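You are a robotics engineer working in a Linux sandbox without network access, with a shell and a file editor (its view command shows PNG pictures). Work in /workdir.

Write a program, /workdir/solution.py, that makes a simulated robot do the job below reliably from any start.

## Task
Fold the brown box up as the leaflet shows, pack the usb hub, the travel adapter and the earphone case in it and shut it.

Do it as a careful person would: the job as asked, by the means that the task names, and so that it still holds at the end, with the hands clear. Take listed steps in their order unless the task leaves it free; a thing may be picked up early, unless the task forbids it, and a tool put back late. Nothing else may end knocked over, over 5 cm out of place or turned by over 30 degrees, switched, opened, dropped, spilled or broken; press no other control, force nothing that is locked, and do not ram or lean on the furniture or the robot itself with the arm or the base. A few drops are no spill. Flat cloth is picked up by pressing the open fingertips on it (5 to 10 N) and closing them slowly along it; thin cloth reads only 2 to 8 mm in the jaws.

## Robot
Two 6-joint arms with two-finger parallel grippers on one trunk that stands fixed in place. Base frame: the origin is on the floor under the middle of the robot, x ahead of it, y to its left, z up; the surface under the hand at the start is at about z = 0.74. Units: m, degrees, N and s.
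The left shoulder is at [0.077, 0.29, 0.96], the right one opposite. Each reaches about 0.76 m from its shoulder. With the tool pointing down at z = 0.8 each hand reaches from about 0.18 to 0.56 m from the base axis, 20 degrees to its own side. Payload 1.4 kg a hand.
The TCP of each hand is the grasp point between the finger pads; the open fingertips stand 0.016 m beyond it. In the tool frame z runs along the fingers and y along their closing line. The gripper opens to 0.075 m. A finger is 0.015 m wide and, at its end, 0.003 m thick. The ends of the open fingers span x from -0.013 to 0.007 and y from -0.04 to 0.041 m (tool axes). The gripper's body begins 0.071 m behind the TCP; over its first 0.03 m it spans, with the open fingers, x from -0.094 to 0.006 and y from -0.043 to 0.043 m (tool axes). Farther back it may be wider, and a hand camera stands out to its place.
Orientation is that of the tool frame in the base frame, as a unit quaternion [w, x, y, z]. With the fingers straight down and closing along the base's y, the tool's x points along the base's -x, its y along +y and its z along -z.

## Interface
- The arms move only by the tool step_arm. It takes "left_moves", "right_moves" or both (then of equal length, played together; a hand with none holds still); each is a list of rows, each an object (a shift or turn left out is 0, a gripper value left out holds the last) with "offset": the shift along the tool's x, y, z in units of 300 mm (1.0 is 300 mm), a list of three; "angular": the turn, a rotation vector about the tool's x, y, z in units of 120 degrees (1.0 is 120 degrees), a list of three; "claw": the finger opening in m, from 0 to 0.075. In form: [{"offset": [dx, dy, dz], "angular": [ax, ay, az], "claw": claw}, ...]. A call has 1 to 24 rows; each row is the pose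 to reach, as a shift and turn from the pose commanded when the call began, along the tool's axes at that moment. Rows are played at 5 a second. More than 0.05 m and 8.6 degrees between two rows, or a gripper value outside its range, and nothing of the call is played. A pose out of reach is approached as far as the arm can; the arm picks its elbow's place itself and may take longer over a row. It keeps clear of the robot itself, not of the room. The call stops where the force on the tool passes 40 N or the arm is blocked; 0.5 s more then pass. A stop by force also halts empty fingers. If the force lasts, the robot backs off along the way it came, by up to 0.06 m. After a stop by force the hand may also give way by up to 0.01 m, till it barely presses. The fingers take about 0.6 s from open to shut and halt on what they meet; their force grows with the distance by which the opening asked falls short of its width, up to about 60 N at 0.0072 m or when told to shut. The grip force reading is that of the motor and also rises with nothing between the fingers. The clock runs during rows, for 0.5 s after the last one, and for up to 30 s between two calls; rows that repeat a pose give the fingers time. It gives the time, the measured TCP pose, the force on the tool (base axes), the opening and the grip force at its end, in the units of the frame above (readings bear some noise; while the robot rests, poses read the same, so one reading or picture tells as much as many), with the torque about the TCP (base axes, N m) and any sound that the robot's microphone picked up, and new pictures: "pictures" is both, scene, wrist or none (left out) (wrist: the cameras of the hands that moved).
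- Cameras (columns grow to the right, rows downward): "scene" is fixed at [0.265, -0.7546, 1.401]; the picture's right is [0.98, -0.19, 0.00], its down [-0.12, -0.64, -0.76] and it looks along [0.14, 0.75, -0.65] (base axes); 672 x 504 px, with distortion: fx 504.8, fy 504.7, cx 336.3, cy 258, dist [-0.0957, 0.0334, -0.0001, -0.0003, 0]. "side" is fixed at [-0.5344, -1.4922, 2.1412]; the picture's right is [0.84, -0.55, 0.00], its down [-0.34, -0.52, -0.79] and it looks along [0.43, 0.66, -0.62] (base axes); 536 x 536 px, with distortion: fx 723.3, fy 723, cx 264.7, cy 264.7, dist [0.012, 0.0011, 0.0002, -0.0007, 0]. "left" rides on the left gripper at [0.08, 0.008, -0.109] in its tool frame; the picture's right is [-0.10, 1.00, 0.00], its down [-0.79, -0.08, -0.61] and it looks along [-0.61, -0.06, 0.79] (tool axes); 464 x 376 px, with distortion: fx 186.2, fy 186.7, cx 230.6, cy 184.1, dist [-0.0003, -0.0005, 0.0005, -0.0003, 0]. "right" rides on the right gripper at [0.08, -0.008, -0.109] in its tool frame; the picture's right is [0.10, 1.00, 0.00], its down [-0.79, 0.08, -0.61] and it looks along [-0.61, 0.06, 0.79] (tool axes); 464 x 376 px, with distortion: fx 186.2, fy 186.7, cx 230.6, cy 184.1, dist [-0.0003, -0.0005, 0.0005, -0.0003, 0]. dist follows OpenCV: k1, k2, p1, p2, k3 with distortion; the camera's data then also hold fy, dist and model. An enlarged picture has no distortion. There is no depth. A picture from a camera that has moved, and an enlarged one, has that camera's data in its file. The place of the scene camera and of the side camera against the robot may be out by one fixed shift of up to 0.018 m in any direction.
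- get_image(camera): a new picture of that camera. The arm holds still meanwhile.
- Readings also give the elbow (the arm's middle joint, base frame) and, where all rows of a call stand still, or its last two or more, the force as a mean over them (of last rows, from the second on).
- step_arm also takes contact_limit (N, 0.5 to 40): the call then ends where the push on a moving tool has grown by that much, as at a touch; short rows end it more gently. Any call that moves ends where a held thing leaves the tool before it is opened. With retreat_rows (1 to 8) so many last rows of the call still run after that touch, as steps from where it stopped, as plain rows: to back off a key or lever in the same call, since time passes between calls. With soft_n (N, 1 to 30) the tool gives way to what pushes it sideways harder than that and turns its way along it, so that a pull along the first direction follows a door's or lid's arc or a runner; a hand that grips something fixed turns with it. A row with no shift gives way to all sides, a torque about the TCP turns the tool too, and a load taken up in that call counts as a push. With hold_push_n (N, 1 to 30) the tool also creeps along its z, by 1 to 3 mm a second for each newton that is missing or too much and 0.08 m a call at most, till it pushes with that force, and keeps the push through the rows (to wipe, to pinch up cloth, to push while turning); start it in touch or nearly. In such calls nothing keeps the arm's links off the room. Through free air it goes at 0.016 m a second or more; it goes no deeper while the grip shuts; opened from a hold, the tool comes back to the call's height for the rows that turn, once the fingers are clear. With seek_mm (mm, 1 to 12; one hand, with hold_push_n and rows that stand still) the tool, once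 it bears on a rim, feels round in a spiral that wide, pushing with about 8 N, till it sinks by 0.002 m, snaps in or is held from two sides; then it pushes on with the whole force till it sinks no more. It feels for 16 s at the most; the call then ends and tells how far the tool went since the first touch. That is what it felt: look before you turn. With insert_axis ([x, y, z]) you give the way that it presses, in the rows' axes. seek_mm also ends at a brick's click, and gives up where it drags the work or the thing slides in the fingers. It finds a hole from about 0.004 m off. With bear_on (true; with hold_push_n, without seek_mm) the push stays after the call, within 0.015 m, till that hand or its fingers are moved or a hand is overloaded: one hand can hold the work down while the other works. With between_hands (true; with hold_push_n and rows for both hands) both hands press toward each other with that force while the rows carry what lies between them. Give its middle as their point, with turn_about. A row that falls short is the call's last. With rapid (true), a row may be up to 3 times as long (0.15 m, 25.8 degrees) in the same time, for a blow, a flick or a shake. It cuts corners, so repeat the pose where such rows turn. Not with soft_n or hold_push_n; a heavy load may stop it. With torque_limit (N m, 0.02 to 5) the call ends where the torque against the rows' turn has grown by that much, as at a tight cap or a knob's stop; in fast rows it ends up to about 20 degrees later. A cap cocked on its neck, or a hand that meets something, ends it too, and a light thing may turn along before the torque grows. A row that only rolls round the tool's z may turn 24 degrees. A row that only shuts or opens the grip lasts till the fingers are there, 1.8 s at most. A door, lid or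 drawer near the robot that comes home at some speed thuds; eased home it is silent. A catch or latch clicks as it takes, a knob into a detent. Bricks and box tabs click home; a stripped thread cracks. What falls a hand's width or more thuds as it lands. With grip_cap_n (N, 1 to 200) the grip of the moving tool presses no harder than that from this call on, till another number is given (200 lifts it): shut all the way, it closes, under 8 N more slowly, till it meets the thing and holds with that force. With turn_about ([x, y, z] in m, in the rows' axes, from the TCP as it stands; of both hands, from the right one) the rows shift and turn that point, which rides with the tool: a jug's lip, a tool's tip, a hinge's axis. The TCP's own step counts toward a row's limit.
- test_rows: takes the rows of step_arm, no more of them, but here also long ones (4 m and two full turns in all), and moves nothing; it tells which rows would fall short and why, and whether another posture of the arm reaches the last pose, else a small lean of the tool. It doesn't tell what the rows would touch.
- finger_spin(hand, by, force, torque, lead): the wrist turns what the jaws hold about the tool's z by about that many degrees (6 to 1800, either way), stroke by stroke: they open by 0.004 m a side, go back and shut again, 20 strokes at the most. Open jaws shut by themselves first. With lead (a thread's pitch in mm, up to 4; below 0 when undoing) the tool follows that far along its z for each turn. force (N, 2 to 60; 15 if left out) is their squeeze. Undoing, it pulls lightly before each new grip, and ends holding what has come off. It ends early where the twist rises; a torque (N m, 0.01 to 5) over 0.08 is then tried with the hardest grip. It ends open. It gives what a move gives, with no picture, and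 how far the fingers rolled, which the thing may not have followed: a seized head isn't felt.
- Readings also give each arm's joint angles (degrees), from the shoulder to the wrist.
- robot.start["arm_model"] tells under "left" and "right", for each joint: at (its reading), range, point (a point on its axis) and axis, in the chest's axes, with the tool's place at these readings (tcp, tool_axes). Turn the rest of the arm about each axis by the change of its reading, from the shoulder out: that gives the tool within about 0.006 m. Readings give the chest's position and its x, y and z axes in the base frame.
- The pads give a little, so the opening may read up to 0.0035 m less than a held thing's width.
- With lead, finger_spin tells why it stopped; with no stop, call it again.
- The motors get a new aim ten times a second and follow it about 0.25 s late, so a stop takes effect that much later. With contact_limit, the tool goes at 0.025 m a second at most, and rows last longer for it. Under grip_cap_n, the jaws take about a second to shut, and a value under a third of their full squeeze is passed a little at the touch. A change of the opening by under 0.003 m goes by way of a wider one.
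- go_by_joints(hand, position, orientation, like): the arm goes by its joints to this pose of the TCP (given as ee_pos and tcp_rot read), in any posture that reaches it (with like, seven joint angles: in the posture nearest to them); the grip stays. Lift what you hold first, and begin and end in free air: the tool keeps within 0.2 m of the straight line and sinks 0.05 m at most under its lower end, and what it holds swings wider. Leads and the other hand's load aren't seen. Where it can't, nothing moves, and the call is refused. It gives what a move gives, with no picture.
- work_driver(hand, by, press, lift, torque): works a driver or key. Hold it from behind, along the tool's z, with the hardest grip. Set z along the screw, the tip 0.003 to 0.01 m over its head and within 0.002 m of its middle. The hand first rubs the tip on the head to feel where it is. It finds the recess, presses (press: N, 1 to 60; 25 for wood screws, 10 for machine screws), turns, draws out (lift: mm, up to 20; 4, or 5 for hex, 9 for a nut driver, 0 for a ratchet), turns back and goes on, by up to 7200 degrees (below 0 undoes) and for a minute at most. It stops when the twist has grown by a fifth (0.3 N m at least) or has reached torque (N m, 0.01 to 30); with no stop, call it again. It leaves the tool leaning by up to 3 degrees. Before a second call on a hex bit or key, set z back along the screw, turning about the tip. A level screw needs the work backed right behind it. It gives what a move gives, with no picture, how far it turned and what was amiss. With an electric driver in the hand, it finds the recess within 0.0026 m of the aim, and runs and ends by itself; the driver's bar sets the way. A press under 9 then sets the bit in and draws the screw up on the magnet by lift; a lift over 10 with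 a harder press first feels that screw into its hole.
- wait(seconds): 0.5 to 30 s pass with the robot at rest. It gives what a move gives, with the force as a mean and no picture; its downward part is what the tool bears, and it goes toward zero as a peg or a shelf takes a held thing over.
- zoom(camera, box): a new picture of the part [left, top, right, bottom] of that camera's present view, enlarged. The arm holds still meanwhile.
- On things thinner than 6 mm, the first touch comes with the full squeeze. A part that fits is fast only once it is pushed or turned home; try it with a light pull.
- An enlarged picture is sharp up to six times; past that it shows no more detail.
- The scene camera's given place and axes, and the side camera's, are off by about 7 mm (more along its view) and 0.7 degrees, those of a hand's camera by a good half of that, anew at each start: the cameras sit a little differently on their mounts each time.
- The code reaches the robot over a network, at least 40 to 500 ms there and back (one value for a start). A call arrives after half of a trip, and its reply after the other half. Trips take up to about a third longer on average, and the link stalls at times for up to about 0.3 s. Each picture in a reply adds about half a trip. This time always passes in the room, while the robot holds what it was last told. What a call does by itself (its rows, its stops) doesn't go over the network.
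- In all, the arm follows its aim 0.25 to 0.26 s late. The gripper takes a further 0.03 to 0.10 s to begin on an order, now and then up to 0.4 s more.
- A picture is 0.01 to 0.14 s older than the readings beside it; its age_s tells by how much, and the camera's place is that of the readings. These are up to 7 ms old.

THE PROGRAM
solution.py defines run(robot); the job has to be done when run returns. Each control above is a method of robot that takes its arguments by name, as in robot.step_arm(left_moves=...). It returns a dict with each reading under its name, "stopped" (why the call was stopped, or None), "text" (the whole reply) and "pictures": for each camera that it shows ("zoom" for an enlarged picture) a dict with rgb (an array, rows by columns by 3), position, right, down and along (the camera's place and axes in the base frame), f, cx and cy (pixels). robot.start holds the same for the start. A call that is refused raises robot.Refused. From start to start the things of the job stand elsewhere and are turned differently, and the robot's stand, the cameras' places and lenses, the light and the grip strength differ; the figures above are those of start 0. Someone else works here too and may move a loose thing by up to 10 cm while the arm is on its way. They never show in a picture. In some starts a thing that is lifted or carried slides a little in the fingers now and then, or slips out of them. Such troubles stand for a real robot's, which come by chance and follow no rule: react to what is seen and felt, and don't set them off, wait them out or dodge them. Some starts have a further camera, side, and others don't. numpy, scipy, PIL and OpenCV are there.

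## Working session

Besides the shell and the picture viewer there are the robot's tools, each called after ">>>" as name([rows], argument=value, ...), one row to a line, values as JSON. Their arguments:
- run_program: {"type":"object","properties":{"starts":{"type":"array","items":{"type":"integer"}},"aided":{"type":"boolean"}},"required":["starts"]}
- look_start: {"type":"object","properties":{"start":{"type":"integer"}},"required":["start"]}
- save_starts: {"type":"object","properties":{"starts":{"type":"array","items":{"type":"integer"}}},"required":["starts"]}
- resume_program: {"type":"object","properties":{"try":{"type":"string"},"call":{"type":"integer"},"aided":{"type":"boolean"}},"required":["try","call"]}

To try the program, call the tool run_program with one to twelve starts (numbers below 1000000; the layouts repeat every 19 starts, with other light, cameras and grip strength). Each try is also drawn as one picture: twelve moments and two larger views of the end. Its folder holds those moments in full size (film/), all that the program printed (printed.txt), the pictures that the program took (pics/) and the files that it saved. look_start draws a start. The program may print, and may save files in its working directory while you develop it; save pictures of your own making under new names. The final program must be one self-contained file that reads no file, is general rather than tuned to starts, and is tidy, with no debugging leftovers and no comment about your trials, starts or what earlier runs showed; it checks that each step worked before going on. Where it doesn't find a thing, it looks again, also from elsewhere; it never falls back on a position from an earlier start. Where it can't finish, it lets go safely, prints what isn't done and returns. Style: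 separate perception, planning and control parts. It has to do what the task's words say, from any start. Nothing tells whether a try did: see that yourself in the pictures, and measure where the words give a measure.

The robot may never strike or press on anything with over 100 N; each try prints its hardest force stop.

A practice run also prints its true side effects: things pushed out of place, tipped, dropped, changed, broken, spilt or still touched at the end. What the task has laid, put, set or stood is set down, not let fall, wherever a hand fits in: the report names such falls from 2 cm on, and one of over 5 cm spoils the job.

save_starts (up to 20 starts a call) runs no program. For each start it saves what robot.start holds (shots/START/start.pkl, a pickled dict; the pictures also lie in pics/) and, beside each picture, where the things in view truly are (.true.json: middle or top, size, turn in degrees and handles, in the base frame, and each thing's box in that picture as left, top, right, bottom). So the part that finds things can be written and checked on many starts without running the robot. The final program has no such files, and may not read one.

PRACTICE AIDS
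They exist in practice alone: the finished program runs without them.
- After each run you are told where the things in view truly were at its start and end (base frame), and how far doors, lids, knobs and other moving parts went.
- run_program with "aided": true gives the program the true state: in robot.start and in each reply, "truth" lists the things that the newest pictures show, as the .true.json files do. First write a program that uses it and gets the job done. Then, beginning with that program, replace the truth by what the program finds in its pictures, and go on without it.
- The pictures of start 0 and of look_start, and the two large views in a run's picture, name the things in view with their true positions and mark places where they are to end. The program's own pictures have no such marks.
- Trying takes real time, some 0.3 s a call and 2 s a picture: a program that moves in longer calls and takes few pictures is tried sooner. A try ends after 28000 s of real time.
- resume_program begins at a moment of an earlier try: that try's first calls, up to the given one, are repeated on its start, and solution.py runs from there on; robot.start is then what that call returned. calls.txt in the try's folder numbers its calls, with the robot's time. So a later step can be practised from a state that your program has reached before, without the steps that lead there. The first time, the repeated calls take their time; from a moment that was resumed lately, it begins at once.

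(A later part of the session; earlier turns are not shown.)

```bash
cd /workdir; cat src/e_arms.py src/f_work.py; cat src/build.py; cat dev/harness.py
```

```text
# ---------------------------------------------------------------- control

FREE = np.zeros(6)


def wrench(force, lever=(0, 0, 0)):
    """A force that acts at a lever from the middle of the fingertips."""
    return np.r_[force, cross(lever, force)]


class Trouble(Exception):
    """A step did not work."""


class Arms:
    """Moves both arms along paths of true fingertip poses, making up for the joints' friction."""

    LAG_UP = np.radians([0.60, 1.40, 1.10, 1.35, 1.35, 1.02])
    LAG_DOWN = np.radians([0.65, 1.70, 1.25, 1.45, 1.25, 1.02])
    PLAY = np.radians(0.15)
    STIFFNESS = vec(80, 80, 80, 10, 10, 10)

    def __init__(self, robot):
        self.robot, self.reply, self.clicks = robot, robot.start, 0
        chest = np.round(robot.start["chest position"], 3)
        self.model = {h: ArmModel(robot.start["arm_model"][h], chest) for h in HANDS}
        self.command = {h: self.motors(h) for h in HANDS}
        self.goal = dict(self.command)
        self.force = {h: FREE for h in HANDS}

    def motors(self, hand):
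        r, m = self.reply, self.model[hand]
        read = Pose(r[hand + "_ee_pos"], from_quat(r[hand + "_tcp_rot"]))
        return m.solve(read, np.radians(np.array(r[hand + "_joint angles"])[JOINTS]), m.read_tcp)[0]

    def links(self, hand):
        """The joints' angles behind the gears' play."""
        q = self.motors(hand)
        return q - self.PLAY * np.clip((self.command[hand] - q) / (0.6 * self.LAG_UP), -1, 1)

    def tip(self, hand):
        return self.model[hand].tip(self.links(hand))

    def aim(self, hand):
        return self.model[hand].tip(self.goal[hand])

    def width(self, hand):
        return self.reply[hand + "_width"]

    def listen(self, reply):
        self.clicks += sum(line.count("click") for line in reply["text"].split("\n") if line.startswith("heard"))
        return reply

    def take(self, reply):
        self.reply = self.listen(reply)
        return reply

    def anchor(self):
        """Make the commanded poses known ones: those at which the hands stand."""
        for _ in range(3):
            stops = []
            for h in HANDS:
                q = self.motors(h)
                tcp = self.model[h].read_tcp(q)
                self.command[h], self.goal[h], self.force[h] = q, q, FREE
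                try:
                    reply = self.robot.go_by_joints(hand=h, position=tcp.p.tolist(), orientation=to_quat(tcp.R))
                except self.robot.Refused:
                    continue
                stops.append(self.take(reply)["stopped"])
            if not any(stops):
                return

    def strain(self, hand, q, force):
        """How far the command has to lead the joints for the fingertips to exert this force and torque."""
        tcp, points, axes = self.model[hand].chain(q)
        return (np.cross(axes, tcp(TIP.p) - points) @ force[:3] + axes @ force[3:]) / self.STIFFNESS

    def firmest(self, hand):
        """The hardest push down that the soft joints give here before the arm counts as blocked."""
        q, model = self.goal[hand], self.model[hand]
        return 0.103 / model.read_tcp(q).gap(model.read_tcp(q + self.strain(hand, q, wrench(-UP))))[0]

    def commands(self, hand, path, forces, touching):
        at = self.goal[hand] if touching else self.links(hand)
        load = self.strain(hand, self.goal[hand], self.force[hand])
        command, out = self.command[hand] - load, []
        for q, force in zip(path, forces):
            moves = np.abs(q - at) > np.radians(0.12)
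            lag = np.where(q > at, self.LAG_UP, -self.LAG_DOWN)
            if not out:
                out.append(np.where(moves, at + 0.85 * lag, command) + load)
            command, at = np.where(moves, q + lag, command), np.where(moves, q, at)
            out.append(command + self.strain(hand, q, force))
        return out

    def spaced(self, targets):
        """Rows that lead from the present command through these ones, in steps that the arms accept."""
        rows = [{h: self.command[h] for h in targets[0]}]
        for b in targets:
            a = rows[-1]
            gaps = [self.model[h].read_tcp(a[h]).gap(self.model[h].read_tcp(b[h])) for h in b]
            n = int(max(max(d / 0.044, t / 7.8) for d, t in gaps)) + 1
            rows += [{h: a[h] + (b[h] - a[h]) * (k + 1) / n for h in b} for k in range(n)]
        return rows[1:]

    def send(self, targets, claw=None, carrying=False, **options):
        """Send joint commands as rows. A stop makes both hands forget their command, so both are set anew."""
        claw, rows = claw or {}, self.spaced(targets)
        while rows:
            part, moves = rows[:24], {}
            for h in part[0]:
                back = self.model[h].read_tcp(self.command[h]).inv()
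                steps = [back * self.model[h].read_tcp(row[h]) for row in part]
                moves[h + "_moves"] = [{"offset": (s.p / 0.3).tolist(),
                                        "angular": (np.degrees(rotvec(s.R)) / 120).tolist(),
                                        **({"claw": claw[h]} if h in claw else {})} for s in steps]
            reply = self.take(self.robot.step_arm(**moves, **options))
            self.command.update(part[-1])
            short = re.findall(r"short by ([\d.]+) m and ([\d.]+) deg", reply["text"])
            if not reply["stopped"] and all(float(shift) < 0.002 and float(turn) < 6 for shift, turn in short):
                rows = rows[24:]
                continue
            before, goal, force = dict(self.command), dict(self.goal), dict(self.force)
            self.anchor()
            if carrying or "left the tool" not in (reply["stopped"] or ""):
                raise Trouble(reply["stopped"] or "a pose is out of reach")
            row = re.search(r"row (\d+)", reply["stopped"] + reply["text"])
            rest = rows[min(int(row[1]) if row else len(part), len(rows)) - 1:]
            rows, self.goal, self.force = self.spaced([{**before, **r} for r in rest]), goal, force

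    def play(self, paths, forces, rest=1, touching=(), **options):
        """Run joint paths, one row a point."""
        todo = {h: self.commands(h, path, forces[h], h in touching or self.force[h].any()) for h, path in paths.items()}
        self.send([{h: c[min(i, len(c) - 1)] for h, c in todo.items()}
                   for i in range(max(map(len, todo.values())) + rest)], **options)
        for h in paths:
            self.goal[h], self.force[h] = paths[h][-1], forces[h][-1]

    def follow(self, ways, step=0.02, turn=6.0, slack=0.005, **options):
        """Move fingertips through lists of poses, each alone or with the force to exert there.

        The lists of two hands are played in step."""
        ways = {h: [p if isinstance(p, tuple) else (p, FREE) for p in (w if isinstance(w, list) else [w])]
                for h, w in ways.items()}
        count = max(map(len, ways.values()))
        ways = {h: [(self.aim(h), self.force[h])] + w + [w[-1]] * (count - len(w)) for h, w in ways.items()}
        paths, forces = {h: [self.goal[h]] for h in ways}, {h: [] for h in ways}
        for i in range(count):
            legs = {h: w[i] + w[i + 1] for h, w in ways.items()}
            n = 1 + int(max(max(a.gap(b)[0] / step, a.gap(b)[1] / turn, np.linalg.norm(g - f) / 3)
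                            for a, f, b, g in legs.values()))
            for h, (a, f, b, g) in legs.items():
                for t in np.arange(1, n + 1) / n:
                    q, miss = self.model[h].solve(a.toward(b, t), paths[h][-1], margin=0.05)
                    if miss > slack:
                        raise Trouble("a pose is out of the %s arm's reach" % h)
                    paths[h].append(q)
                    forces[h].append(f + (g - f) * t)
        self.play({h: p[1:] for h, p in paths.items()}, forces, **options)

    def settle(self, hand, within=0.0012, tries=3, **options):
        """Take out what friction has left of the last free move."""
        for _ in range(tries):
            if self.tip(hand).gap(self.aim(hand))[0] < within:
                return
            miss = np.clip(self.goal[hand] - self.links(hand), -0.02, 0.02)
            lag = np.where(miss > 0, self.LAG_UP, -self.LAG_DOWN)
            ahead = self.command[hand] - self.links(hand)
            command = np.where(ahead * np.sign(miss) > 0.6 * np.abs(lag), self.command[hand] + miss,
                               self.goal[hand] + 0.9 * lag)
            command = np.where(np.abs(miss) > np.radians(0.12), command, self.command[hand])
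            self.send([{hand: (self.command[hand] + command) / 2}, {hand: command}, {hand: command}], **options)

    def grip(self, hand, width, rows=4, **options):
        self.send([{hand: self.command[hand]}] * rows, claw={hand: width}, **options)

    def wait(self, seconds):
        self.take(self.robot.wait(seconds=seconds))
class Worker:
    """Looks at the things and moves them about. Places in the box frame are in mm."""

    def __init__(self, robot):
        self.robot, self.arms, self.table = robot, Arms(robot), TableMap()
        self.items, self.box, self.station, self.planner = [Item(*spec) for spec in ITEMS], None, None, None
        self.calibration = Calibration(self.arms.model)
        for hand, model in self.arms.model.items():
            shot = robot.start["pictures"][hand]
            camera = Pose(shot["position"], nearest_rotation(np.c_[shot["right"], shot["down"], shot["along"]]))
            model.mount = model.read_tcp(self.arms.motors(hand)).inv() * camera

    # free moves

    def pose(self, point, R):
        return self.box.frame * Pose(vec(*point) * MM, R)

    def push(self, force, lever=(0, 0, 0)):
        R = self.box.frame.R
        return wrench(R @ vec(*force), R @ vec(*lever) * MM)

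    def finger(self, hand, toward=(0, 0, 0)):
        """Where the fingertips are, or the one on that side."""
        tip = self.box.frame.inv() * self.arms.tip(hand)
        return tip.p / MM + tip.R[:, 1] * np.sign(tip.R[:, 1] @ toward) * self.arms.width(hand) * 500

    def route(self, hand, goal, claw):
        relief = Relief(self.table, self.box, self.items, 0.015)
        points = gripper_points(max(claw, self.arms.width(hand)))
        return relief.over(between(self.arms.aim(hand), goal, 0.036), points, 0.022)

    def travel(self, goals, claw=0.0):
        """Take hands straight up, over all that is in the way, and down to their goals."""
        arms, ways = self.arms, {h: self.route(h, goal, claw) for h, goal in goals.items()}
        low = {h: arms.aim(h) for h in goals if ways[h][0].p[2] > arms.aim(h).p[2] + 0.012}
        if low:
            arms.follow({h: [p, p.shifted(0.006 * UP), ways[h][0]] for h, p in low.items()}, 0.03, slack=0.02, rest=0)
        arms.follow({h: way[1:] for h, way in ways.items()}, 0.042, 7.5, slack=0.03, rest=2,
                    claw={h: claw for h in goals}, grip_cap_n=200)
        high = {h: goal for h, goal in goals.items() if arms.aim(h).gap(goal)[0] > 0.001}
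        if high:
            arms.follow(high, slack=0.015, rest=2)

    def stand_by(self, *hands):
        """Take these hands out of the other's way."""
        goals = {h: look_pose(h, 0.3, 0.3, 0.93, 0, 0) for h in hands}
        goals = {h: goal for h, goal in goals.items() if self.arms.aim(h).gap(goal)[0] > 0.02}
        if goals:
            self.travel(goals)

    def let_go(self):
        """Stop pressing, open the jaws a little and lift both hands clear."""
        arms = self.arms
        arms.anchor()
        for hand in HANDS:
            if arms.width(hand) > 0.001 and arms.reply[hand + "_gripper_force"] > 2:
                arms.grip(hand, min(0.075, arms.width(hand) + 0.014), grip_cap_n=200)
            tip = arms.aim(hand)
            if tip.p[2] < TABLE_Z + 0.12:
                arms.follow({hand: tip.shifted(-0.03 * tip.R[:, 2])}, slack=0.03)
        if self.planner:
            for hand in HANDS:
                self.stand_by(hand)

    def hold(self, hand, point, R, force=18, brace=(0, 0, 0)):
        """Pin the card down with the shut fingers, and lean against a push that is to come."""
        point = vec(*point)
        self.travel({hand: self.pose(point + 9 * UP, R)})
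        down, pinned = -UP * min(force, self.arms.firmest(hand)), self.pose(point - UP, R)
        self.arms.follow({hand: [self.pose(point, R), (pinned, self.push(down)), (pinned, self.push(down + brace))]}, 0.005)

    # looking

    def picture(self, hand):
        shot = self.arms.listen(self.robot.get_image(camera=hand))["pictures"][hand]
        return Picture(shot, hand, self.arms.links(hand), self.arms.width(hand), self.arms.model[hand])

    def floor(self, x, y):
        """The height that a thing at this place stands on."""
        poses, spot = self.box.poses(), self.table.cells(vec(x, y))
        flat = [poses[n](p.corners) for n, p in PANELS.items() if poses[n].R[2, 2] > 0.99]
        return 0.003 * self.table.cover(flat)[spot]

    def survey(self):
        """Look the table over: learn the arms' errors, and where the blank, the items and the bare table are."""
        self.arms.anchor()
        pictures, place = [], None
        for offset in (vec(0, 0, 0), vec(-0.03, 0, 0.03), vec(0, 0, -0.03)):
            fresh = []
            for views in SURVEY:
                self.arms.follow({h: between(self.arms.aim(h), view.shifted(offset), 0.04)[1:] for h, view in views.items()},
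                                 0.042, 7.5, slack=0.03, claw={h: 0.0 for h in HANDS}, rest=3)
                fresh += [self.picture(h) for h in HANDS]
            pictures, place = fresh, self.calibration.learn(fresh)
            if place is not None:
                self.box = Box(*place)
                if all([find_item(item, pictures, self.floor) for item in self.items]):
                    break
        else:
            raise Trouble("the blank or an item isn't to be seen")
        for picture in pictures:
            self.table.add(picture, [self.box] + self.items)
        self.table.finish([self.box] + self.items)
        self.station = choose_station(self.table)
        self.planner = Planner(self.arms.model, self.table, self.items, self.station)

    def refine(self):
        """Learn the arms' errors once more, in postures like those of the work."""
        pictures = []
        for views in WORK_VIEWS:
            self.travel({h: self.pose(p, rx(lean) @ rz(turn) @ DOWN) for h, (p, lean, turn) in zip(HANDS, views)})
            pictures += [self.picture(h) for h in HANDS]
        place = self.calibration.learn(pictures, self.box.state[:3])
        if place is not None:
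            self.box = Box(*place)

    def look(self, hand):
        """Measure the box from where this hand is, or failing that from higher up."""
        self.box.loosen(0.006, 2.0)
        if track_box(self.box, self.picture(hand)):
            return
        start, claw = self.arms.aim(hand), round(self.arms.width(hand), 3)
        for height in (0.16, 0.21):
            self.travel({hand: look_pose(hand, 0.37, 0.2, TABLE_Z + height, -50, 8)})
            if track_box(self.box, self.picture(hand)):
                self.travel({hand: start}, max(claw, 0.0))
                return self.box.loosen(0.002, 1.0)
        raise Trouble("the box isn't to be seen")

    def look_from(self, hand, point, R, claw=0.0):
        self.travel({hand: self.pose(point, R)}, claw)
        self.look(hand)

    def find(self, item):
        """Look for an item round where it was last, then all over the table."""
        views = [self.planner.view(item.state, swing) for swing in (0, 50, -50)]
        views += [(h, pair[h]) for pair in SURVEY[:5] for h in HANDS]
        pictures = []
        for hand, pose in views:
            self.stand_by(OTHER[hand])
            self.travel({hand: pose})
            pictures = pictures[-2:] + [self.picture(hand)]
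            if len(pictures) > 1 and find_item(item, pictures, self.floor):
                return
        raise Trouble("the %s isn't to be seen" % item.name)

    # moving things

    def move_item(self, item, move):
        """Carry out a transfer. Wherever the item is afterwards, it has been seen there."""
        arms, (hand, grasp, width, opening) = self.arms, move.grasp
        self.stand_by(OTHER[hand])
        planned = item.frame
        self.travel({hand: (planned * grasp).shifted(0.05 * UP)}, opening)
        if not confirm_item(item, [self.picture(hand)]):
            return self.find(item)
        shift, turn = planned.gap(item.frame)
        if shift > 0.01 or turn > 15:
            return
        try:
            arms.follow({hand: [(item.frame * grasp).shifted(0.035 * UP), item.frame * grasp]}, 0.012)
            arms.settle(hand, 0.002, 2)
            arms.grip(hand, 0.0, rows=7, grip_cap_n=30)
            if not width - 0.007 < arms.width(hand) < width + 0.011:
                raise Trouble("the grasp missed")
            way = carry(item, move, Relief(self.table, self.box, [i for i in self.items if i is not item], 0.01))
            above = way[-1].shifted(0.012 * UP)
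            arms.follow({hand: way[:-1] + [above]}, 0.022, 7.5, slack=0.01, carrying=True)
            arms.settle(hand, 0.002, 1, carrying=True)
            arms.follow({hand: [way[-1], (way[-1].shifted(-0.001 * UP), wrench(-1.5 * UP))]}, 0.005, carrying=True)
            item.state, item.foot = move.goal, self.floor(*move.goal[:2])
            arms.grip(hand, min(0.075, arms.width(hand) + 0.013), grip_cap_n=200)
            arms.follow({hand: [way[-1], way[-1].shifted(0.055 * UP)]}, slack=0.01, rest=2)
            if confirm_item(item, [self.picture(hand)]):
                return
        except Trouble:
            item.state = np.r_[arms.tip(hand).p[:2], item.state[2]]
            self.let_go()
        self.find(item)

    def drag(self, goal):
        """Two fingertips, pressed on the card, take the box along to the goal."""
        arms, tracks, down = self.arms, self.planner.tracks(self.box, goal), 9
        R = {h: self.planner.leaning(h, *tracks[h]) for h in HANDS}
        self.travel({h: Pose(tracks[h][0] + 0.01 * UP, R[h]) for h in HANDS})
        arms.follow({h: [Pose(tracks[h][0] + MM * UP, R[h]), (Pose(tracks[h][0], R[h]), wrench(-down * UP))]
                     for h in HANDS}, 0.005)
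        ways = {}
        for h, track in tracks.items():
            off, way = (arms.tip(h).p - track[0]) * (1, 1, 0), track[-1] - track[0]
            pull = wrench(0.45 * down * way / max(0.01, np.linalg.norm(way)) - down * UP)
            ways[h] = [(Pose(p + off, R[h]), pull) for p in track] + [(Pose(track[-1] + off, R[h]), wrench(-down * UP))]
        arms.follow(ways, 0.012)
        self.box.state[:3] = goal
        self.box.loosen(0.008, 3.0)
        lifted = {h: Pose(arms.tip(h).p, R[h]) for h in HANDS}
        arms.follow({h: [p, p.shifted(0.085 * UP)] for h, p in lifted.items()}, slack=0.02, rest=2)
        self.look("left")

    def place_box(self, goal, within=(0.01, 0.015, 4)):
        """See that the box lies at the goal, give or take so much."""
        for _ in range(5):
            if (np.abs(self.box.state[:3] - goal) < within).all():
                return
            self.drag(goal)
        raise Trouble("the box can't be put straight")
import glob,sys
parts=[open(f).read().rstrip()+'\n' for f in sorted(glob.glob('/workdir/src/[a-z]_*.py'))]
open(sys.argv[1] if len(sys.argv)>1 else '/workdir/dev/sol.py','w').write('\n\n'.join(parts))
import sol,pickle,time,traceback,copy,os
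from sol import *
np.set_printoptions(precision=1,suppress=True,linewidth=250)
SHORT={'near side':'Ns','far side':'Fs','near front ear':'Nfe','far front ear':'Ffe','near back ear':'Nbe','far back ear':'Fbe','front wall':'fw','wall top':'top','inner wall':'in','back wall':'bw','lid':'lid','near wing':'Nw','far wing':'Fw','flap':'flap'}
def tname(k): return 'brown box '+k.replace('near','right').replace('far','left').replace('wing','lid wing').replace('flap','lid flap')
class Spy:
    def __init__(s,robot):
        s._r=robot; s.start=robot.start; s.Refused=robot.Refused; s.n=0; s.truth={}; s.fresh=set(); s.clock=0; s.f=open('log.txt','w'); s.note(robot.start)
    def log(s,*a): print('[%d %.0f]'%(s.n,s.clock),*a,file=s.f,flush=True)
    def note(s,r):
        s.clock=r.get('clock',s.clock)
        if r.get('truth'): s.fresh=set()
        for t in r.get('truth',[]): s.truth[t['name']]=t; s.fresh.add(t['name'])
        for l in r['text'].split('\n'):
            if not l.startswith(('left_','right_','chest','clock','left joints','right joints','stops so','a new pic','taken')) and 'of its own' not in l and l.strip(): s.log('  MSG',l[:170])
    def __getattr__(s,k):
        def f(**a):
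            try: r=getattr(s._r,k)(**a)
            except s.Refused as e: s.log('  REFUSED',k,e); raise
            s.n+=1; s.note(r); return r
        return f
def boxline(job):
    b=job.box; r=job.robot; t=r.truth.get('brown box'); o='%.0f %.0f %.1f'%(b.state[0]*1000,b.state[1]*1000,b.state[2])
    if t: o+=' (%.0f %.0f %.0f)'%(t['centre'][0]*1000,t['centre'][1]*1000,t['yaw']%360-180)
    for k,v in SHORT.items():
        tr=r.truth[tname(k)]['now'] if tname(k) in r.fresh else None; key=(round(b.angle(k)/2),tr and round(tr/2))
        if (abs(b.angle(k))>2 or abs(tr or 0)>2) and job.said.get(k)!=key: o+=' %s=%.0f'%(v,b.angle(k))+('' if tr is None else '(%.0f)'%tr)
        job.said[k]=key
    return o
class Logged(Job):
    def picture(s,hand):
        p=Job.picture(s,hand); s.pics.append(dict(n=s.robot.n,hand=hand,q=p.joints,w=s.arms.width(hand),box=copy.deepcopy(s.box),items=[(i.state,i.foot) for i in s.items],errors=p.model.errors.copy(),truth={k:s.robot.truth[k] for k in s.robot.fresh})); return p
    def look(s,hand):
        Job.look(s,hand); s.robot.log(' look',hand[0],boxline(s),'a%d/%.2f'%FIT[-1])
    def bite(s,*a):
        r=Job.bite(s,*a); s.robot.log(' bite',a[1].name,'behind %.1f'%a[3],r); return r
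    def sweep(s,*a):
        r=Job.sweep(s,*a); s.robot.log(' sweep',a[1].name,'top %.0f felt %.0f'%(a[3],r)); return r
    def drag(s,goal): s.robot.log(' drag',goal*[1000,1000,1]); Job.drag(s,goal)
    def let_go(s): s.robot.log(' LET GO',' <- '.join(l.strip().split('\n')[0].split(',',1)[-1] for l in traceback.format_exc().split('File')[::-1][:4]),traceback.format_exc().strip().split('\n')[-1][:120]); Job.let_go(s)
    def find(s,item): s.robot.log(' FIND',item.name); Job.find(s,item)
    def itemline(s,i):
        t=s.robot.truth.get(i.name); return '%s %s'%(i.name[:3],i.state*[1000,1000,1])+(' (%.0f %.0f %.0f z%.0f)'%(t['centre'][0]*1000,t['centre'][1]*1000,t['yaw'],t['centre'][2]*1000-740) if t else '')
    def move_item(s,item,m):
        g=m.grasp; R=(item.frame*g.pose).R
        s.robot.log(' move',s.itemline(item),g.hand[0],'head %.0f lean %.0f open %.0f'%(heading(R),np.degrees(np.arccos(-R[2,2])),g.opening*1000),'to',m.goal*[1000,1000,1])
        Job.move_item(s,item,m); s.robot.log('  now',s.itemline(item))
FIT=[(0,0)]; _fit=sol.fit_box
def fit_spy(*a):
    r=_fit(*a); FIT.append(r[3:]); return r
sol.fit_box=fit_spy
def loadjob(f):
    job=pickle.load(open(f,'rb'))
    for m in job.arms.model.values(): m.upright=m.chain(np.zeros(6))
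    for b in (job.box,job.planner and job.planner.ready):
        if b and not hasattr(b,'cases'): b.cases=()
    return job
def save(job,name):
    r=job.robot; job.robot=job.arms.robot=None; job.n=r.n; hook=job.arms.__dict__.pop('follow',None)
    try: pickle.dump(job,open(name,'wb'))
    finally:
        job.robot=job.arms.robot=r
        if hook: job.arms.follow=hook
def drive(robot,last=99,resume=None,extra=None):
    r=Spy(robot); t0=time.time()
    if resume:
        job=loadjob(resume); job.robot=job.arms.robot=r; r.n=job.n; job.arms.reply=robot.start if 'left_ee_pos' in robot.start else job.arms.reply
    else:
        job=Logged(r); job.said={}; job.pics=[]; job.next=0
    if extra: extra(job)
    steps=job.steps()
    try:
        while job.next<min(last,len(steps)):
            name,step=steps[job.next]; r.log('STEP',job.next,name,'real %.0f cpu %.0f'%(time.time()-t0,time.process_time()))
            job.attempt(step); job.next+=1
            if job.next==1: r.log(' station',job.station*1000,boxline(job),*[job.itemline(i) for i in job.items])
            save(job,'at_%d.pkl'%r.n)
        r.log('END real %.0f'%(time.time()-t0)); print('ok',r.n)
    except Exception as e:
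        r.log('FAILED',traceback.format_exc()[-900:]); print('FAILED',name,repr(e)[:100])
        try: Job.let_go(job)
        except Exception: pass
    save(job,'end.pkl'); return job
def trace(job,names,cams=('left',)):
    """picture + truth after every follow inside these methods"""
    a=job.arms; r=job.robot; follow=a.follow
    def f(ways,*x,**k):
        try: follow(ways,*x,**k)
        finally:
            st=[s.name for s in traceback.extract_stack()]
            if set(names)&set(st) and 'travel' not in st[-2:-1]:
                for c in cams: a.listen(r.get_image(camera=c))
                t=r.truth['brown box']; o=''
                for h in HANDS:
                    if a.aim(h).p[2]<.9:
                        B=job.box.frame.inv(); o+=' %s %s e%s F%s w%.0f'%(h[0],(B*a.tip(h)).p*1000,(B.R@(a.tip(h).p-a.aim(h).p))*1000,np.round(B.R@a.force[h][:3]).astype(int),a.width(h)*1000)
                r.log('  T',o,'box %.0f %.0f %.0f z%.0f'%(t['centre'][0]*1000,t['centre'][1]*1000,t['yaw']%360-180,t['centre'][2]*1000-741),*['%s=%.0f'%(SHORT[k],r.truth[tname(k)]['now']) for k in job.watch if tname(k) in r.fresh])
    a.follow=f
    def undo(): del a.follow
    return undo
```

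```bash
cd /workdir; cat src/a_geo.py src/b_things.py
```

```text
import re
from collections import namedtuple
from contextlib import suppress
from functools import cache, partial
from itertools import islice, product

import cv2
import numpy as np

HANDS = ("left", "right")
SIDE = {"left": 1, "right": -1}
OTHER = {"left": "right", "right": "left"}
TABLE_Z = 0.74
MM = 0.001


# ---------------------------------------------------------------- geometry

def vec(*a):
    return np.array(a, float)


def unit(v):
    v = np.asarray(v, float)
    return v / np.linalg.norm(v)


def cross(a, b):
    return vec(a[1] * b[2] - a[2] * b[1], a[2] * b[0] - a[0] * b[2], a[0] * b[1] - a[1] * b[0])


def rot(v):
    """Rotation matrix of a rotation vector."""
    return cv2.Rodrigues(np.asarray(v, float))[0]


def rotvec(R):
    """Rotation vector of a rotation matrix."""
    v = 0.5 * vec(R[2, 1] - R[1, 2], R[0, 2] - R[2, 0], R[1, 0] - R[0, 1])
    s, c = np.linalg.norm(v), 0.5 * (np.trace(R) - 1)
    if s > 1e-6:
        return v * np.arctan2(s, c) / s
    return v if c > 0 else cv2.Rodrigues(R)[0].ravel()


def rx(deg):
    return rot(vec(np.radians(deg), 0, 0))


def ry(deg):
    return rot(vec(0, np.radians(deg), 0))


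def rz(deg):
    return rot(vec(0, 0, np.radians(deg)))


def nearest_rotation(M):
    u, _, v = np.linalg.svd(M)
    return u @ v


def from_quat(q):
    w, x, y, z = unit(q)
    return np.array([[1 - 2 * (y * y + z * z), 2 * (x * y - z * w), 2 * (x * z + y * w)],
                     [2 * (x * y + z * w), 1 - 2 * (x * x + z * z), 2 * (y * z - x * w)],
                     [2 * (x * z - y * w), 2 * (y * z + x * w), 1 - 2 * (x * x + y * y)]])


def to_quat(R):
    v = rotvec(R)
    a = np.linalg.norm(v)
    return [float(np.cos(a / 2))] + (v * 0.5 * np.sinc(a / 2 / np.pi)).tolist()


class Pose:
    """A rigid frame: origin p and axes R."""

    def __init__(self, p, R):
        self.p, self.R = np.asarray(p, float), R

    def __mul__(self, other):
        return Pose(self.p + self.R @ other.p, self.R @ other.R)

    def __call__(self, points):
        return np.asarray(points, float) @ self.R.T + self.p

    def inv(self):
        return Pose(-self.R.T @ self.p, self.R.T)

    def shifted(self, d):
        return Pose(self.p + d, self.R)

    def toward(self, other, t):
        return Pose(self.p + (other.p - self.p) * t, self.R @ rot(rotvec(self.R.T @ other.R) * t))

    def gap(self, other):
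        """Distance and angle (degrees) to another frame."""
        return np.linalg.norm(other.p - self.p), np.degrees(np.linalg.norm(rotvec(self.R.T @ other.R)))


UP = vec(0, 0, 1)
DOWN = np.diag([-1.0, 1.0, -1.0])


# ---------------------------------------------------------------- arm model

JOINTS = [0, 1, 3, 4, 5, 6]
TIP = Pose(vec(0, 0, 0.016), np.eye(3))
LEAST_ELBOW = np.radians(42)


class ArmModel:
    """Kinematics as the motors read them, and as the hand camera shows them to be."""

    # joint zeros, base shift, base tilt, sag, link lengths, camera shift, camera turn
    PRIOR = np.r_[0.02, 0.02, 0.02, 0.10, 0.05, 0.05, [0.02] * 3, [0.02] * 3,
                  0.001, 0.002, 0.006, 0.006, [0.003] * 2, [0.004] * 3, [0.006] * 3]

    def __init__(self, model, chest):
        self.zero = np.radians(np.array(model["at"])[JOINTS])
        self.limits = np.radians(np.array(model["range"])[JOINTS])
        self.points = np.array(model["point"])[JOINTS] + chest
        self.axes = np.array([unit(a) for a in np.array(model["axis"])[JOINTS]])
        self.tool = Pose(np.array(model["tcp"]) + chest, nearest_rotation(np.array(model["tool_axes"]).T))
        self.errors = np.zeros(len(self.PRIOR))
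        self.mount, self.upright = None, self.chain(np.zeros(6))

    def chain(self, q):
        """The TCP, and each joint's point and axis."""
        R, t = np.eye(3), np.zeros(3)
        points, axes = [], []
        for a, p, d in zip(self.axes, self.points, q - self.zero):
            points.append(R @ p + t)
            axes.append(R @ a)
            R = R @ rot(a * d)
            t = points[-1] - R @ p
        return Pose(t, R) * self.tool, np.array(points), np.array(axes)

    def read_tcp(self, q):
        return self.chain(q)[0]

    def true_tcp(self, q, errors=None):
        e = self.errors if errors is None else errors
        tcp, points, axes = self.chain(q)
        centres = np.array([(points[1] + points[2]) / 2, (points[2] + points[3]) / 2, points[4],
                            tcp(vec(-0.044, 0, -0.1))])
        weights = vec(13.7, 9.8, 6.9, 8.8)
        q = q + e[:6]
        for j in range(1, 5):
            first = min(j - 1, 3)
            lever = weights[first:] @ (centres[first:] - points[j])
            q[j] += e[11 + j] * (axes[j][1] * lever[0] - axes[j][0] * lever[1])
        tcp, points, _ = self.chain(q)
        p = tcp.p + e[16] * unit(points[2] - points[1]) + e[17] * unit(points[3] - points[2])
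        tilt = rot(e[9:12])
        return Pose(self.points[0] + tilt @ (p - self.points[0]) + e[6:9], tilt @ tcp.R)

    def tip(self, q):
        return self.true_tcp(q) * TIP

    def true_mount(self, errors=None):
        e = self.errors if errors is None else errors
        return Pose(self.mount.p + e[18:21], rot(e[21:24]) @ self.mount.R)

    def camera(self, q, errors=None):
        return self.true_tcp(q, errors) * self.true_mount(errors)

    def posture(self, goal):
        """The joint angles, elbow up, at which the motors read the TCP at the goal; the arm is stretched if it is too far."""
        tcp, points, axes = self.upright
        wrist = goal(tcp.inv()(vec(points[5, 0], points[0, 1], points[5, 2]))) - (*points[0, :2], points[1, 2])
        bearing = np.degrees(np.arctan2(wrist[1], wrist[0]))
        tool = rz(-bearing) @ goal.R
        pitch = np.arctan2(tool[0, 2], tool[2, 2]) % (2 * np.pi)
        (_, _, upper), (back, _, along), link = points[2] - points[1], points[3] - points[2], points[5, 2] - points[3, 2]
        out = np.hypot(*wrist[:2]) - (points[1, 0] - points[0, 0]) - link * np.sin(pitch)
        up, fore = wrist[2] - link * np.cos(pitch), np.hypot(back, along)
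        bend = np.arccos(np.clip((out ** 2 + up ** 2 - upper ** 2 - fore ** 2) / (2 * upper * fore), -1, 1))
        shoulder = np.arctan2(out, up) - np.arctan2(fore * np.sin(bend), upper + fore * np.cos(bend))
        elbow = bend - np.arctan2(back, along)
        M = ry(-np.degrees(pitch)) @ tool @ tcp.R.T
        return vec(np.radians(bearing) * axes[0, 2], shoulder, elbow, pitch - shoulder - elbow,
                   np.arctan2(axes[4, 0] * M[2, 1], M[1, 1]), np.arctan2(M[0, 2], M[0, 0]))

    def reaches(self, goal, margin=0.09):
        """Whether the fingertips get to the goal with every joint this far from its ends."""
        q = self.posture(goal * TIP.inv())
        if (np.abs(q - self.limits.mean(1)) > np.ptp(self.limits, axis=1) / 2 + 0.15).any():
            return False
        q = self.posture(goal * self.tip(q).inv() * self.read_tcp(q))
        return q[2] > LEAST_ELBOW + margin and (np.abs(q - self.limits.mean(1)) < np.ptp(self.limits, axis=1) / 2 - margin).all()

    def solve(self, goal, q, forward=None, margin=0.0):
        """Joint angles near q that bring the fingertips (or another frame) to goal, and what is left over.

        At the end of its reach the tool rather leans than misses the place."""
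        forward, lever = forward or self.tip, 0.05
        low, high = self.limits[:, 0] + margin, self.limits[:, 1] - margin
        if margin:
            low[2] = LEAST_ELBOW
        for _ in range(40):
            now = forward(q)
            miss = np.r_[goal.p - now.p, lever * rotvec(goal.R @ now.R.T)]
            if np.linalg.norm(miss) < 1e-5:
                break
            _, points, axes = self.chain(q)
            J = np.vstack([np.cross(axes, now.p - points).T, lever * axes.T])
            for _ in range(2):
                step = np.linalg.solve(J.T @ J + 1e-5 * np.eye(6), J.T @ miss)
                J = J * ~((q <= low) & (step < 0) | (q >= high) & (step > 0))
            q, last = np.clip(q + step * 0.3 / max(0.3, np.abs(step).max()), low, high), q
            if np.abs(q - last).max() < 1e-5:
                break
        return q, np.linalg.norm(miss)
# ---------------------------------------------------------------- models of the things

def prism(outline, height):
    """Corners (m) of an outline (mm) at the bottom and at that height."""
    return np.array([[(x, y, z) for x, y in outline] for z in (0, height)]) * MM


def both_halves(half):
    return half + [(-x, y) for x, y in half[::-1]]


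def rectangle(a, b):
    return both_halves([(a, b), (a, -b)])


class Panel:
    """A piece of the blank. Box frame (mm): from the middle of the floor, X to the far side, Y to the front wall."""

    def __init__(self, parent, hinge, out, outline):
        self.parent, self.hinge, self.axis = parent, vec(*hinge, 1.5) * MM, cross(vec(*out, 0), UP)
        self.corners = prism(outline, 3).reshape(-1, 3)
        points, ways = [], []
        for a, b in zip(np.array(outline), np.roll(outline, -1, 0)):
            length = np.linalg.norm(b - a)
            for s in np.linspace(3, length - 3, int(length / 5)) if length > 10 else []:
                points.append(a + (b - a) * s / length)
                ways.append(np.r_[(b - a) / length, 0])
        self.rim, self.ways = prism(points, 3), np.array(ways)
        edge = np.array(outline, np.float32)
        grid = [(x, y) for x in np.arange(edge[:, 0].min(), edge[:, 0].max() + 1, 3, float)
                for y in np.arange(edge[:, 1].min(), edge[:, 1].max() + 1, 3, float)]
        self.skin = prism([p for p in grid if cv2.pointPolygonTest(edge, p, True) > -1.5], 3).reshape(-1, 3)


def blank_panels():
    panels = {
        "floor": Panel(None, (0, 0), (1, 0), both_halves([(81.5, 86.6), (81.5, -86.5)])),
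        "front wall": Panel("floor", (0, 86.6), (0, 1), both_halves([(82.3, 137.8), (82.3, 86.6)])),
        "wall top": Panel("front wall", (0, 137.8), (0, 1), both_halves([(78.1, 144.5), (78.5, 137.8)])),
        "inner wall": Panel("wall top", (0, 144.5), (0, 1), both_halves([(75.3, 192.3), (78.1, 144.5)])),
        "back wall": Panel("floor", (0, -86.5), (0, -1), both_halves([(81, -86.5), (81, -137.4)])),
        "lid": Panel("back wall", (0, -137.4), (0, -1), both_halves([(77.2, -137.4), (77.2, -300.7)])),
        "flap": Panel("lid", (0, -300.7), (0, -1), both_halves([(71.1, -300.7), (60, -340.8)]))}
    for k, end in END.items():
        for name, parent, hinge, out, outline in [
                ("side", "floor", (81.5, 0), (1, 0), [(81.5, 83.3), (131.5, 83.3), (131.5, -83.3), (81.5, -83.3)]),
                ("front ear", end + " side", (0, 83.3), (0, 1),
                 [(84.3, 83.3), (84.3, 142.2), (120, 142.2), (129.7, 122.4), (129.7, 83.3)]),
                ("back ear", end + " side", (0, -83.3), (0, -1),
                 [(129.7, -83.3), (129.7, -120.5), (119.7, -140.6), (84, -140.6), (84, -83.3)]),
                ("wing", "lid", (77.2, 0), (1, 0),
                 [(77.2, -143), (84.6, -144.6), (94.1, -150.7), (103.4, -160.9), (111.6, -174.4), (118.8, -189.8),
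                  (118.8, -275.6), (77.2, -290.7)]),
                ("tab", "inner wall", (0, 0), (0, 1), [(27.3, 192.3), (29, 195.2), (60, 195.2), (61.5, 192.3)])]:
            panels[end + " " + name] = Panel(parent, vec(*hinge) * (k, 1), vec(*out) * (k, 1),
                                             np.array(outline) * (k, 1))
    return panels


END = {-1: "near", 1: "far"}
PANELS = blank_panels()
CREASES = [name for name in PANELS if name != "floor" and "tab" not in name]
RANGES = {"ear": (-75, 130), "side": (-10, 98)}


def on_table(x, y, yaw, height=0.0):
    return Pose(vec(x, y, TABLE_Z + height), rz(yaw))


class Box:
    """What is known of the box: x, y, turn and the angle of each crease (degrees), with their covariance."""

    def __init__(self, x, y, yaw):
        self.state = np.r_[x, y, yaw, np.zeros(len(CREASES))]
        self.cov = np.diag(np.r_[1e-8, 1e-8, 1e-4, np.full(len(CREASES), 0.1)])
        self.cases = ()

    @property
    def frame(self):
        return on_table(*self.state[:3])

    def angle(self, crease):
        return self.state[3 + CREASES.index(crease)]

    def doubt(self, crease):
        i = 3 + CREASES.index(crease)
        return np.sqrt(self.cov[i, i])

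    def expect(self, crease, angle, doubt):
        i = 3 + CREASES.index(crease)
        self.cov[i], self.cov[:, i] = 0, 0
        self.state[i], self.cov[i, i] = angle, doubt ** 2

    def either(self, *cases):
        """Some creases stand in one of these ways (angles and doubt); till a picture tells, in the first."""
        self.cases = cases[1:] and cases
        angles, doubt = cases[0]
        for (crease, angle), spread in zip(angles.items(), np.broadcast_to(doubt, len(angles))):
            self.expect(crease, angle, spread)

    def loosen(self, shift, turn):
        least = np.maximum(1.5 ** 2 - np.diag(self.cov)[3:], 0)
        self.cov += np.diag(np.r_[shift ** 2, shift ** 2, turn ** 2, least])

    def poses(self, state=None):
        """For each panel, what takes its points from the flat blank to where they are."""
        state = self.state if state is None else state
        angles, poses = dict(zip(CREASES, np.radians(state[3:]))), {None: on_table(*state[:3])}
        for name, panel in PANELS.items():
            R = rot(panel.axis * angles.get(name, 0))
            poses[name] = poses[panel.parent] * Pose(panel.hinge - R @ panel.hinge, R)
        return poses

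    def solids(self, state=None):
        poses = self.poses(state)
        return [poses[name](panel.corners) for name, panel in PANELS.items()]


class Item:
    """A thing to pack: a block (mm) that lies at x, y and a turn.

    The part that shows its colour is given by the rounding of its corners and its insets at some heights."""

    def __init__(self, name, colour, size, rounding, insets):
        self.name, self.colour, self.size = name, colour, vec(*size)
        self.state, self.foot = None, 0.0
        self.sole = MM * np.array([(x * size[0], y * size[1], 0) for x in np.linspace(-0.5, 0.5, 9)
                                   for y in np.linspace(-0.5, 0.5, 5)])
        self.shape = MM * np.array([(u * (size[0] / 2 - rounding + r * c), v * (size[1] / 2 - rounding + r * s), z)
                                    for z, r in [(z, rounding - inset) for z, inset in insets.items()]
                                    for c, s in ((1, 0.27), (0.73, 0.73), (0.27, 1)) for u in (-1, 1) for v in (-1, 1)])

    @property
    def frame(self):
        return on_table(*self.state, self.foot)

    @property
    def block(self):
        return self.frame(prism(rectangle(*self.size[:2] / 2), self.size[2]).reshape(-1, 3))

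    def solids(self, state=None):
        return [on_table(*(self.state if state is None else state), self.foot)(self.shape)]


ITEMS = [("usb hub", "grey", (95, 32, 18), 3, {16: 0.5, 18: 1}),
         ("travel adapter", "orange", (52, 40, 28), 6, {1: 3, 4: 1, 24: 1, 27: 3}),
         ("earphone case", "green", (62, 44, 24), 13, {1: 6, 6: 0, 18: 0, 23: 6})]
```

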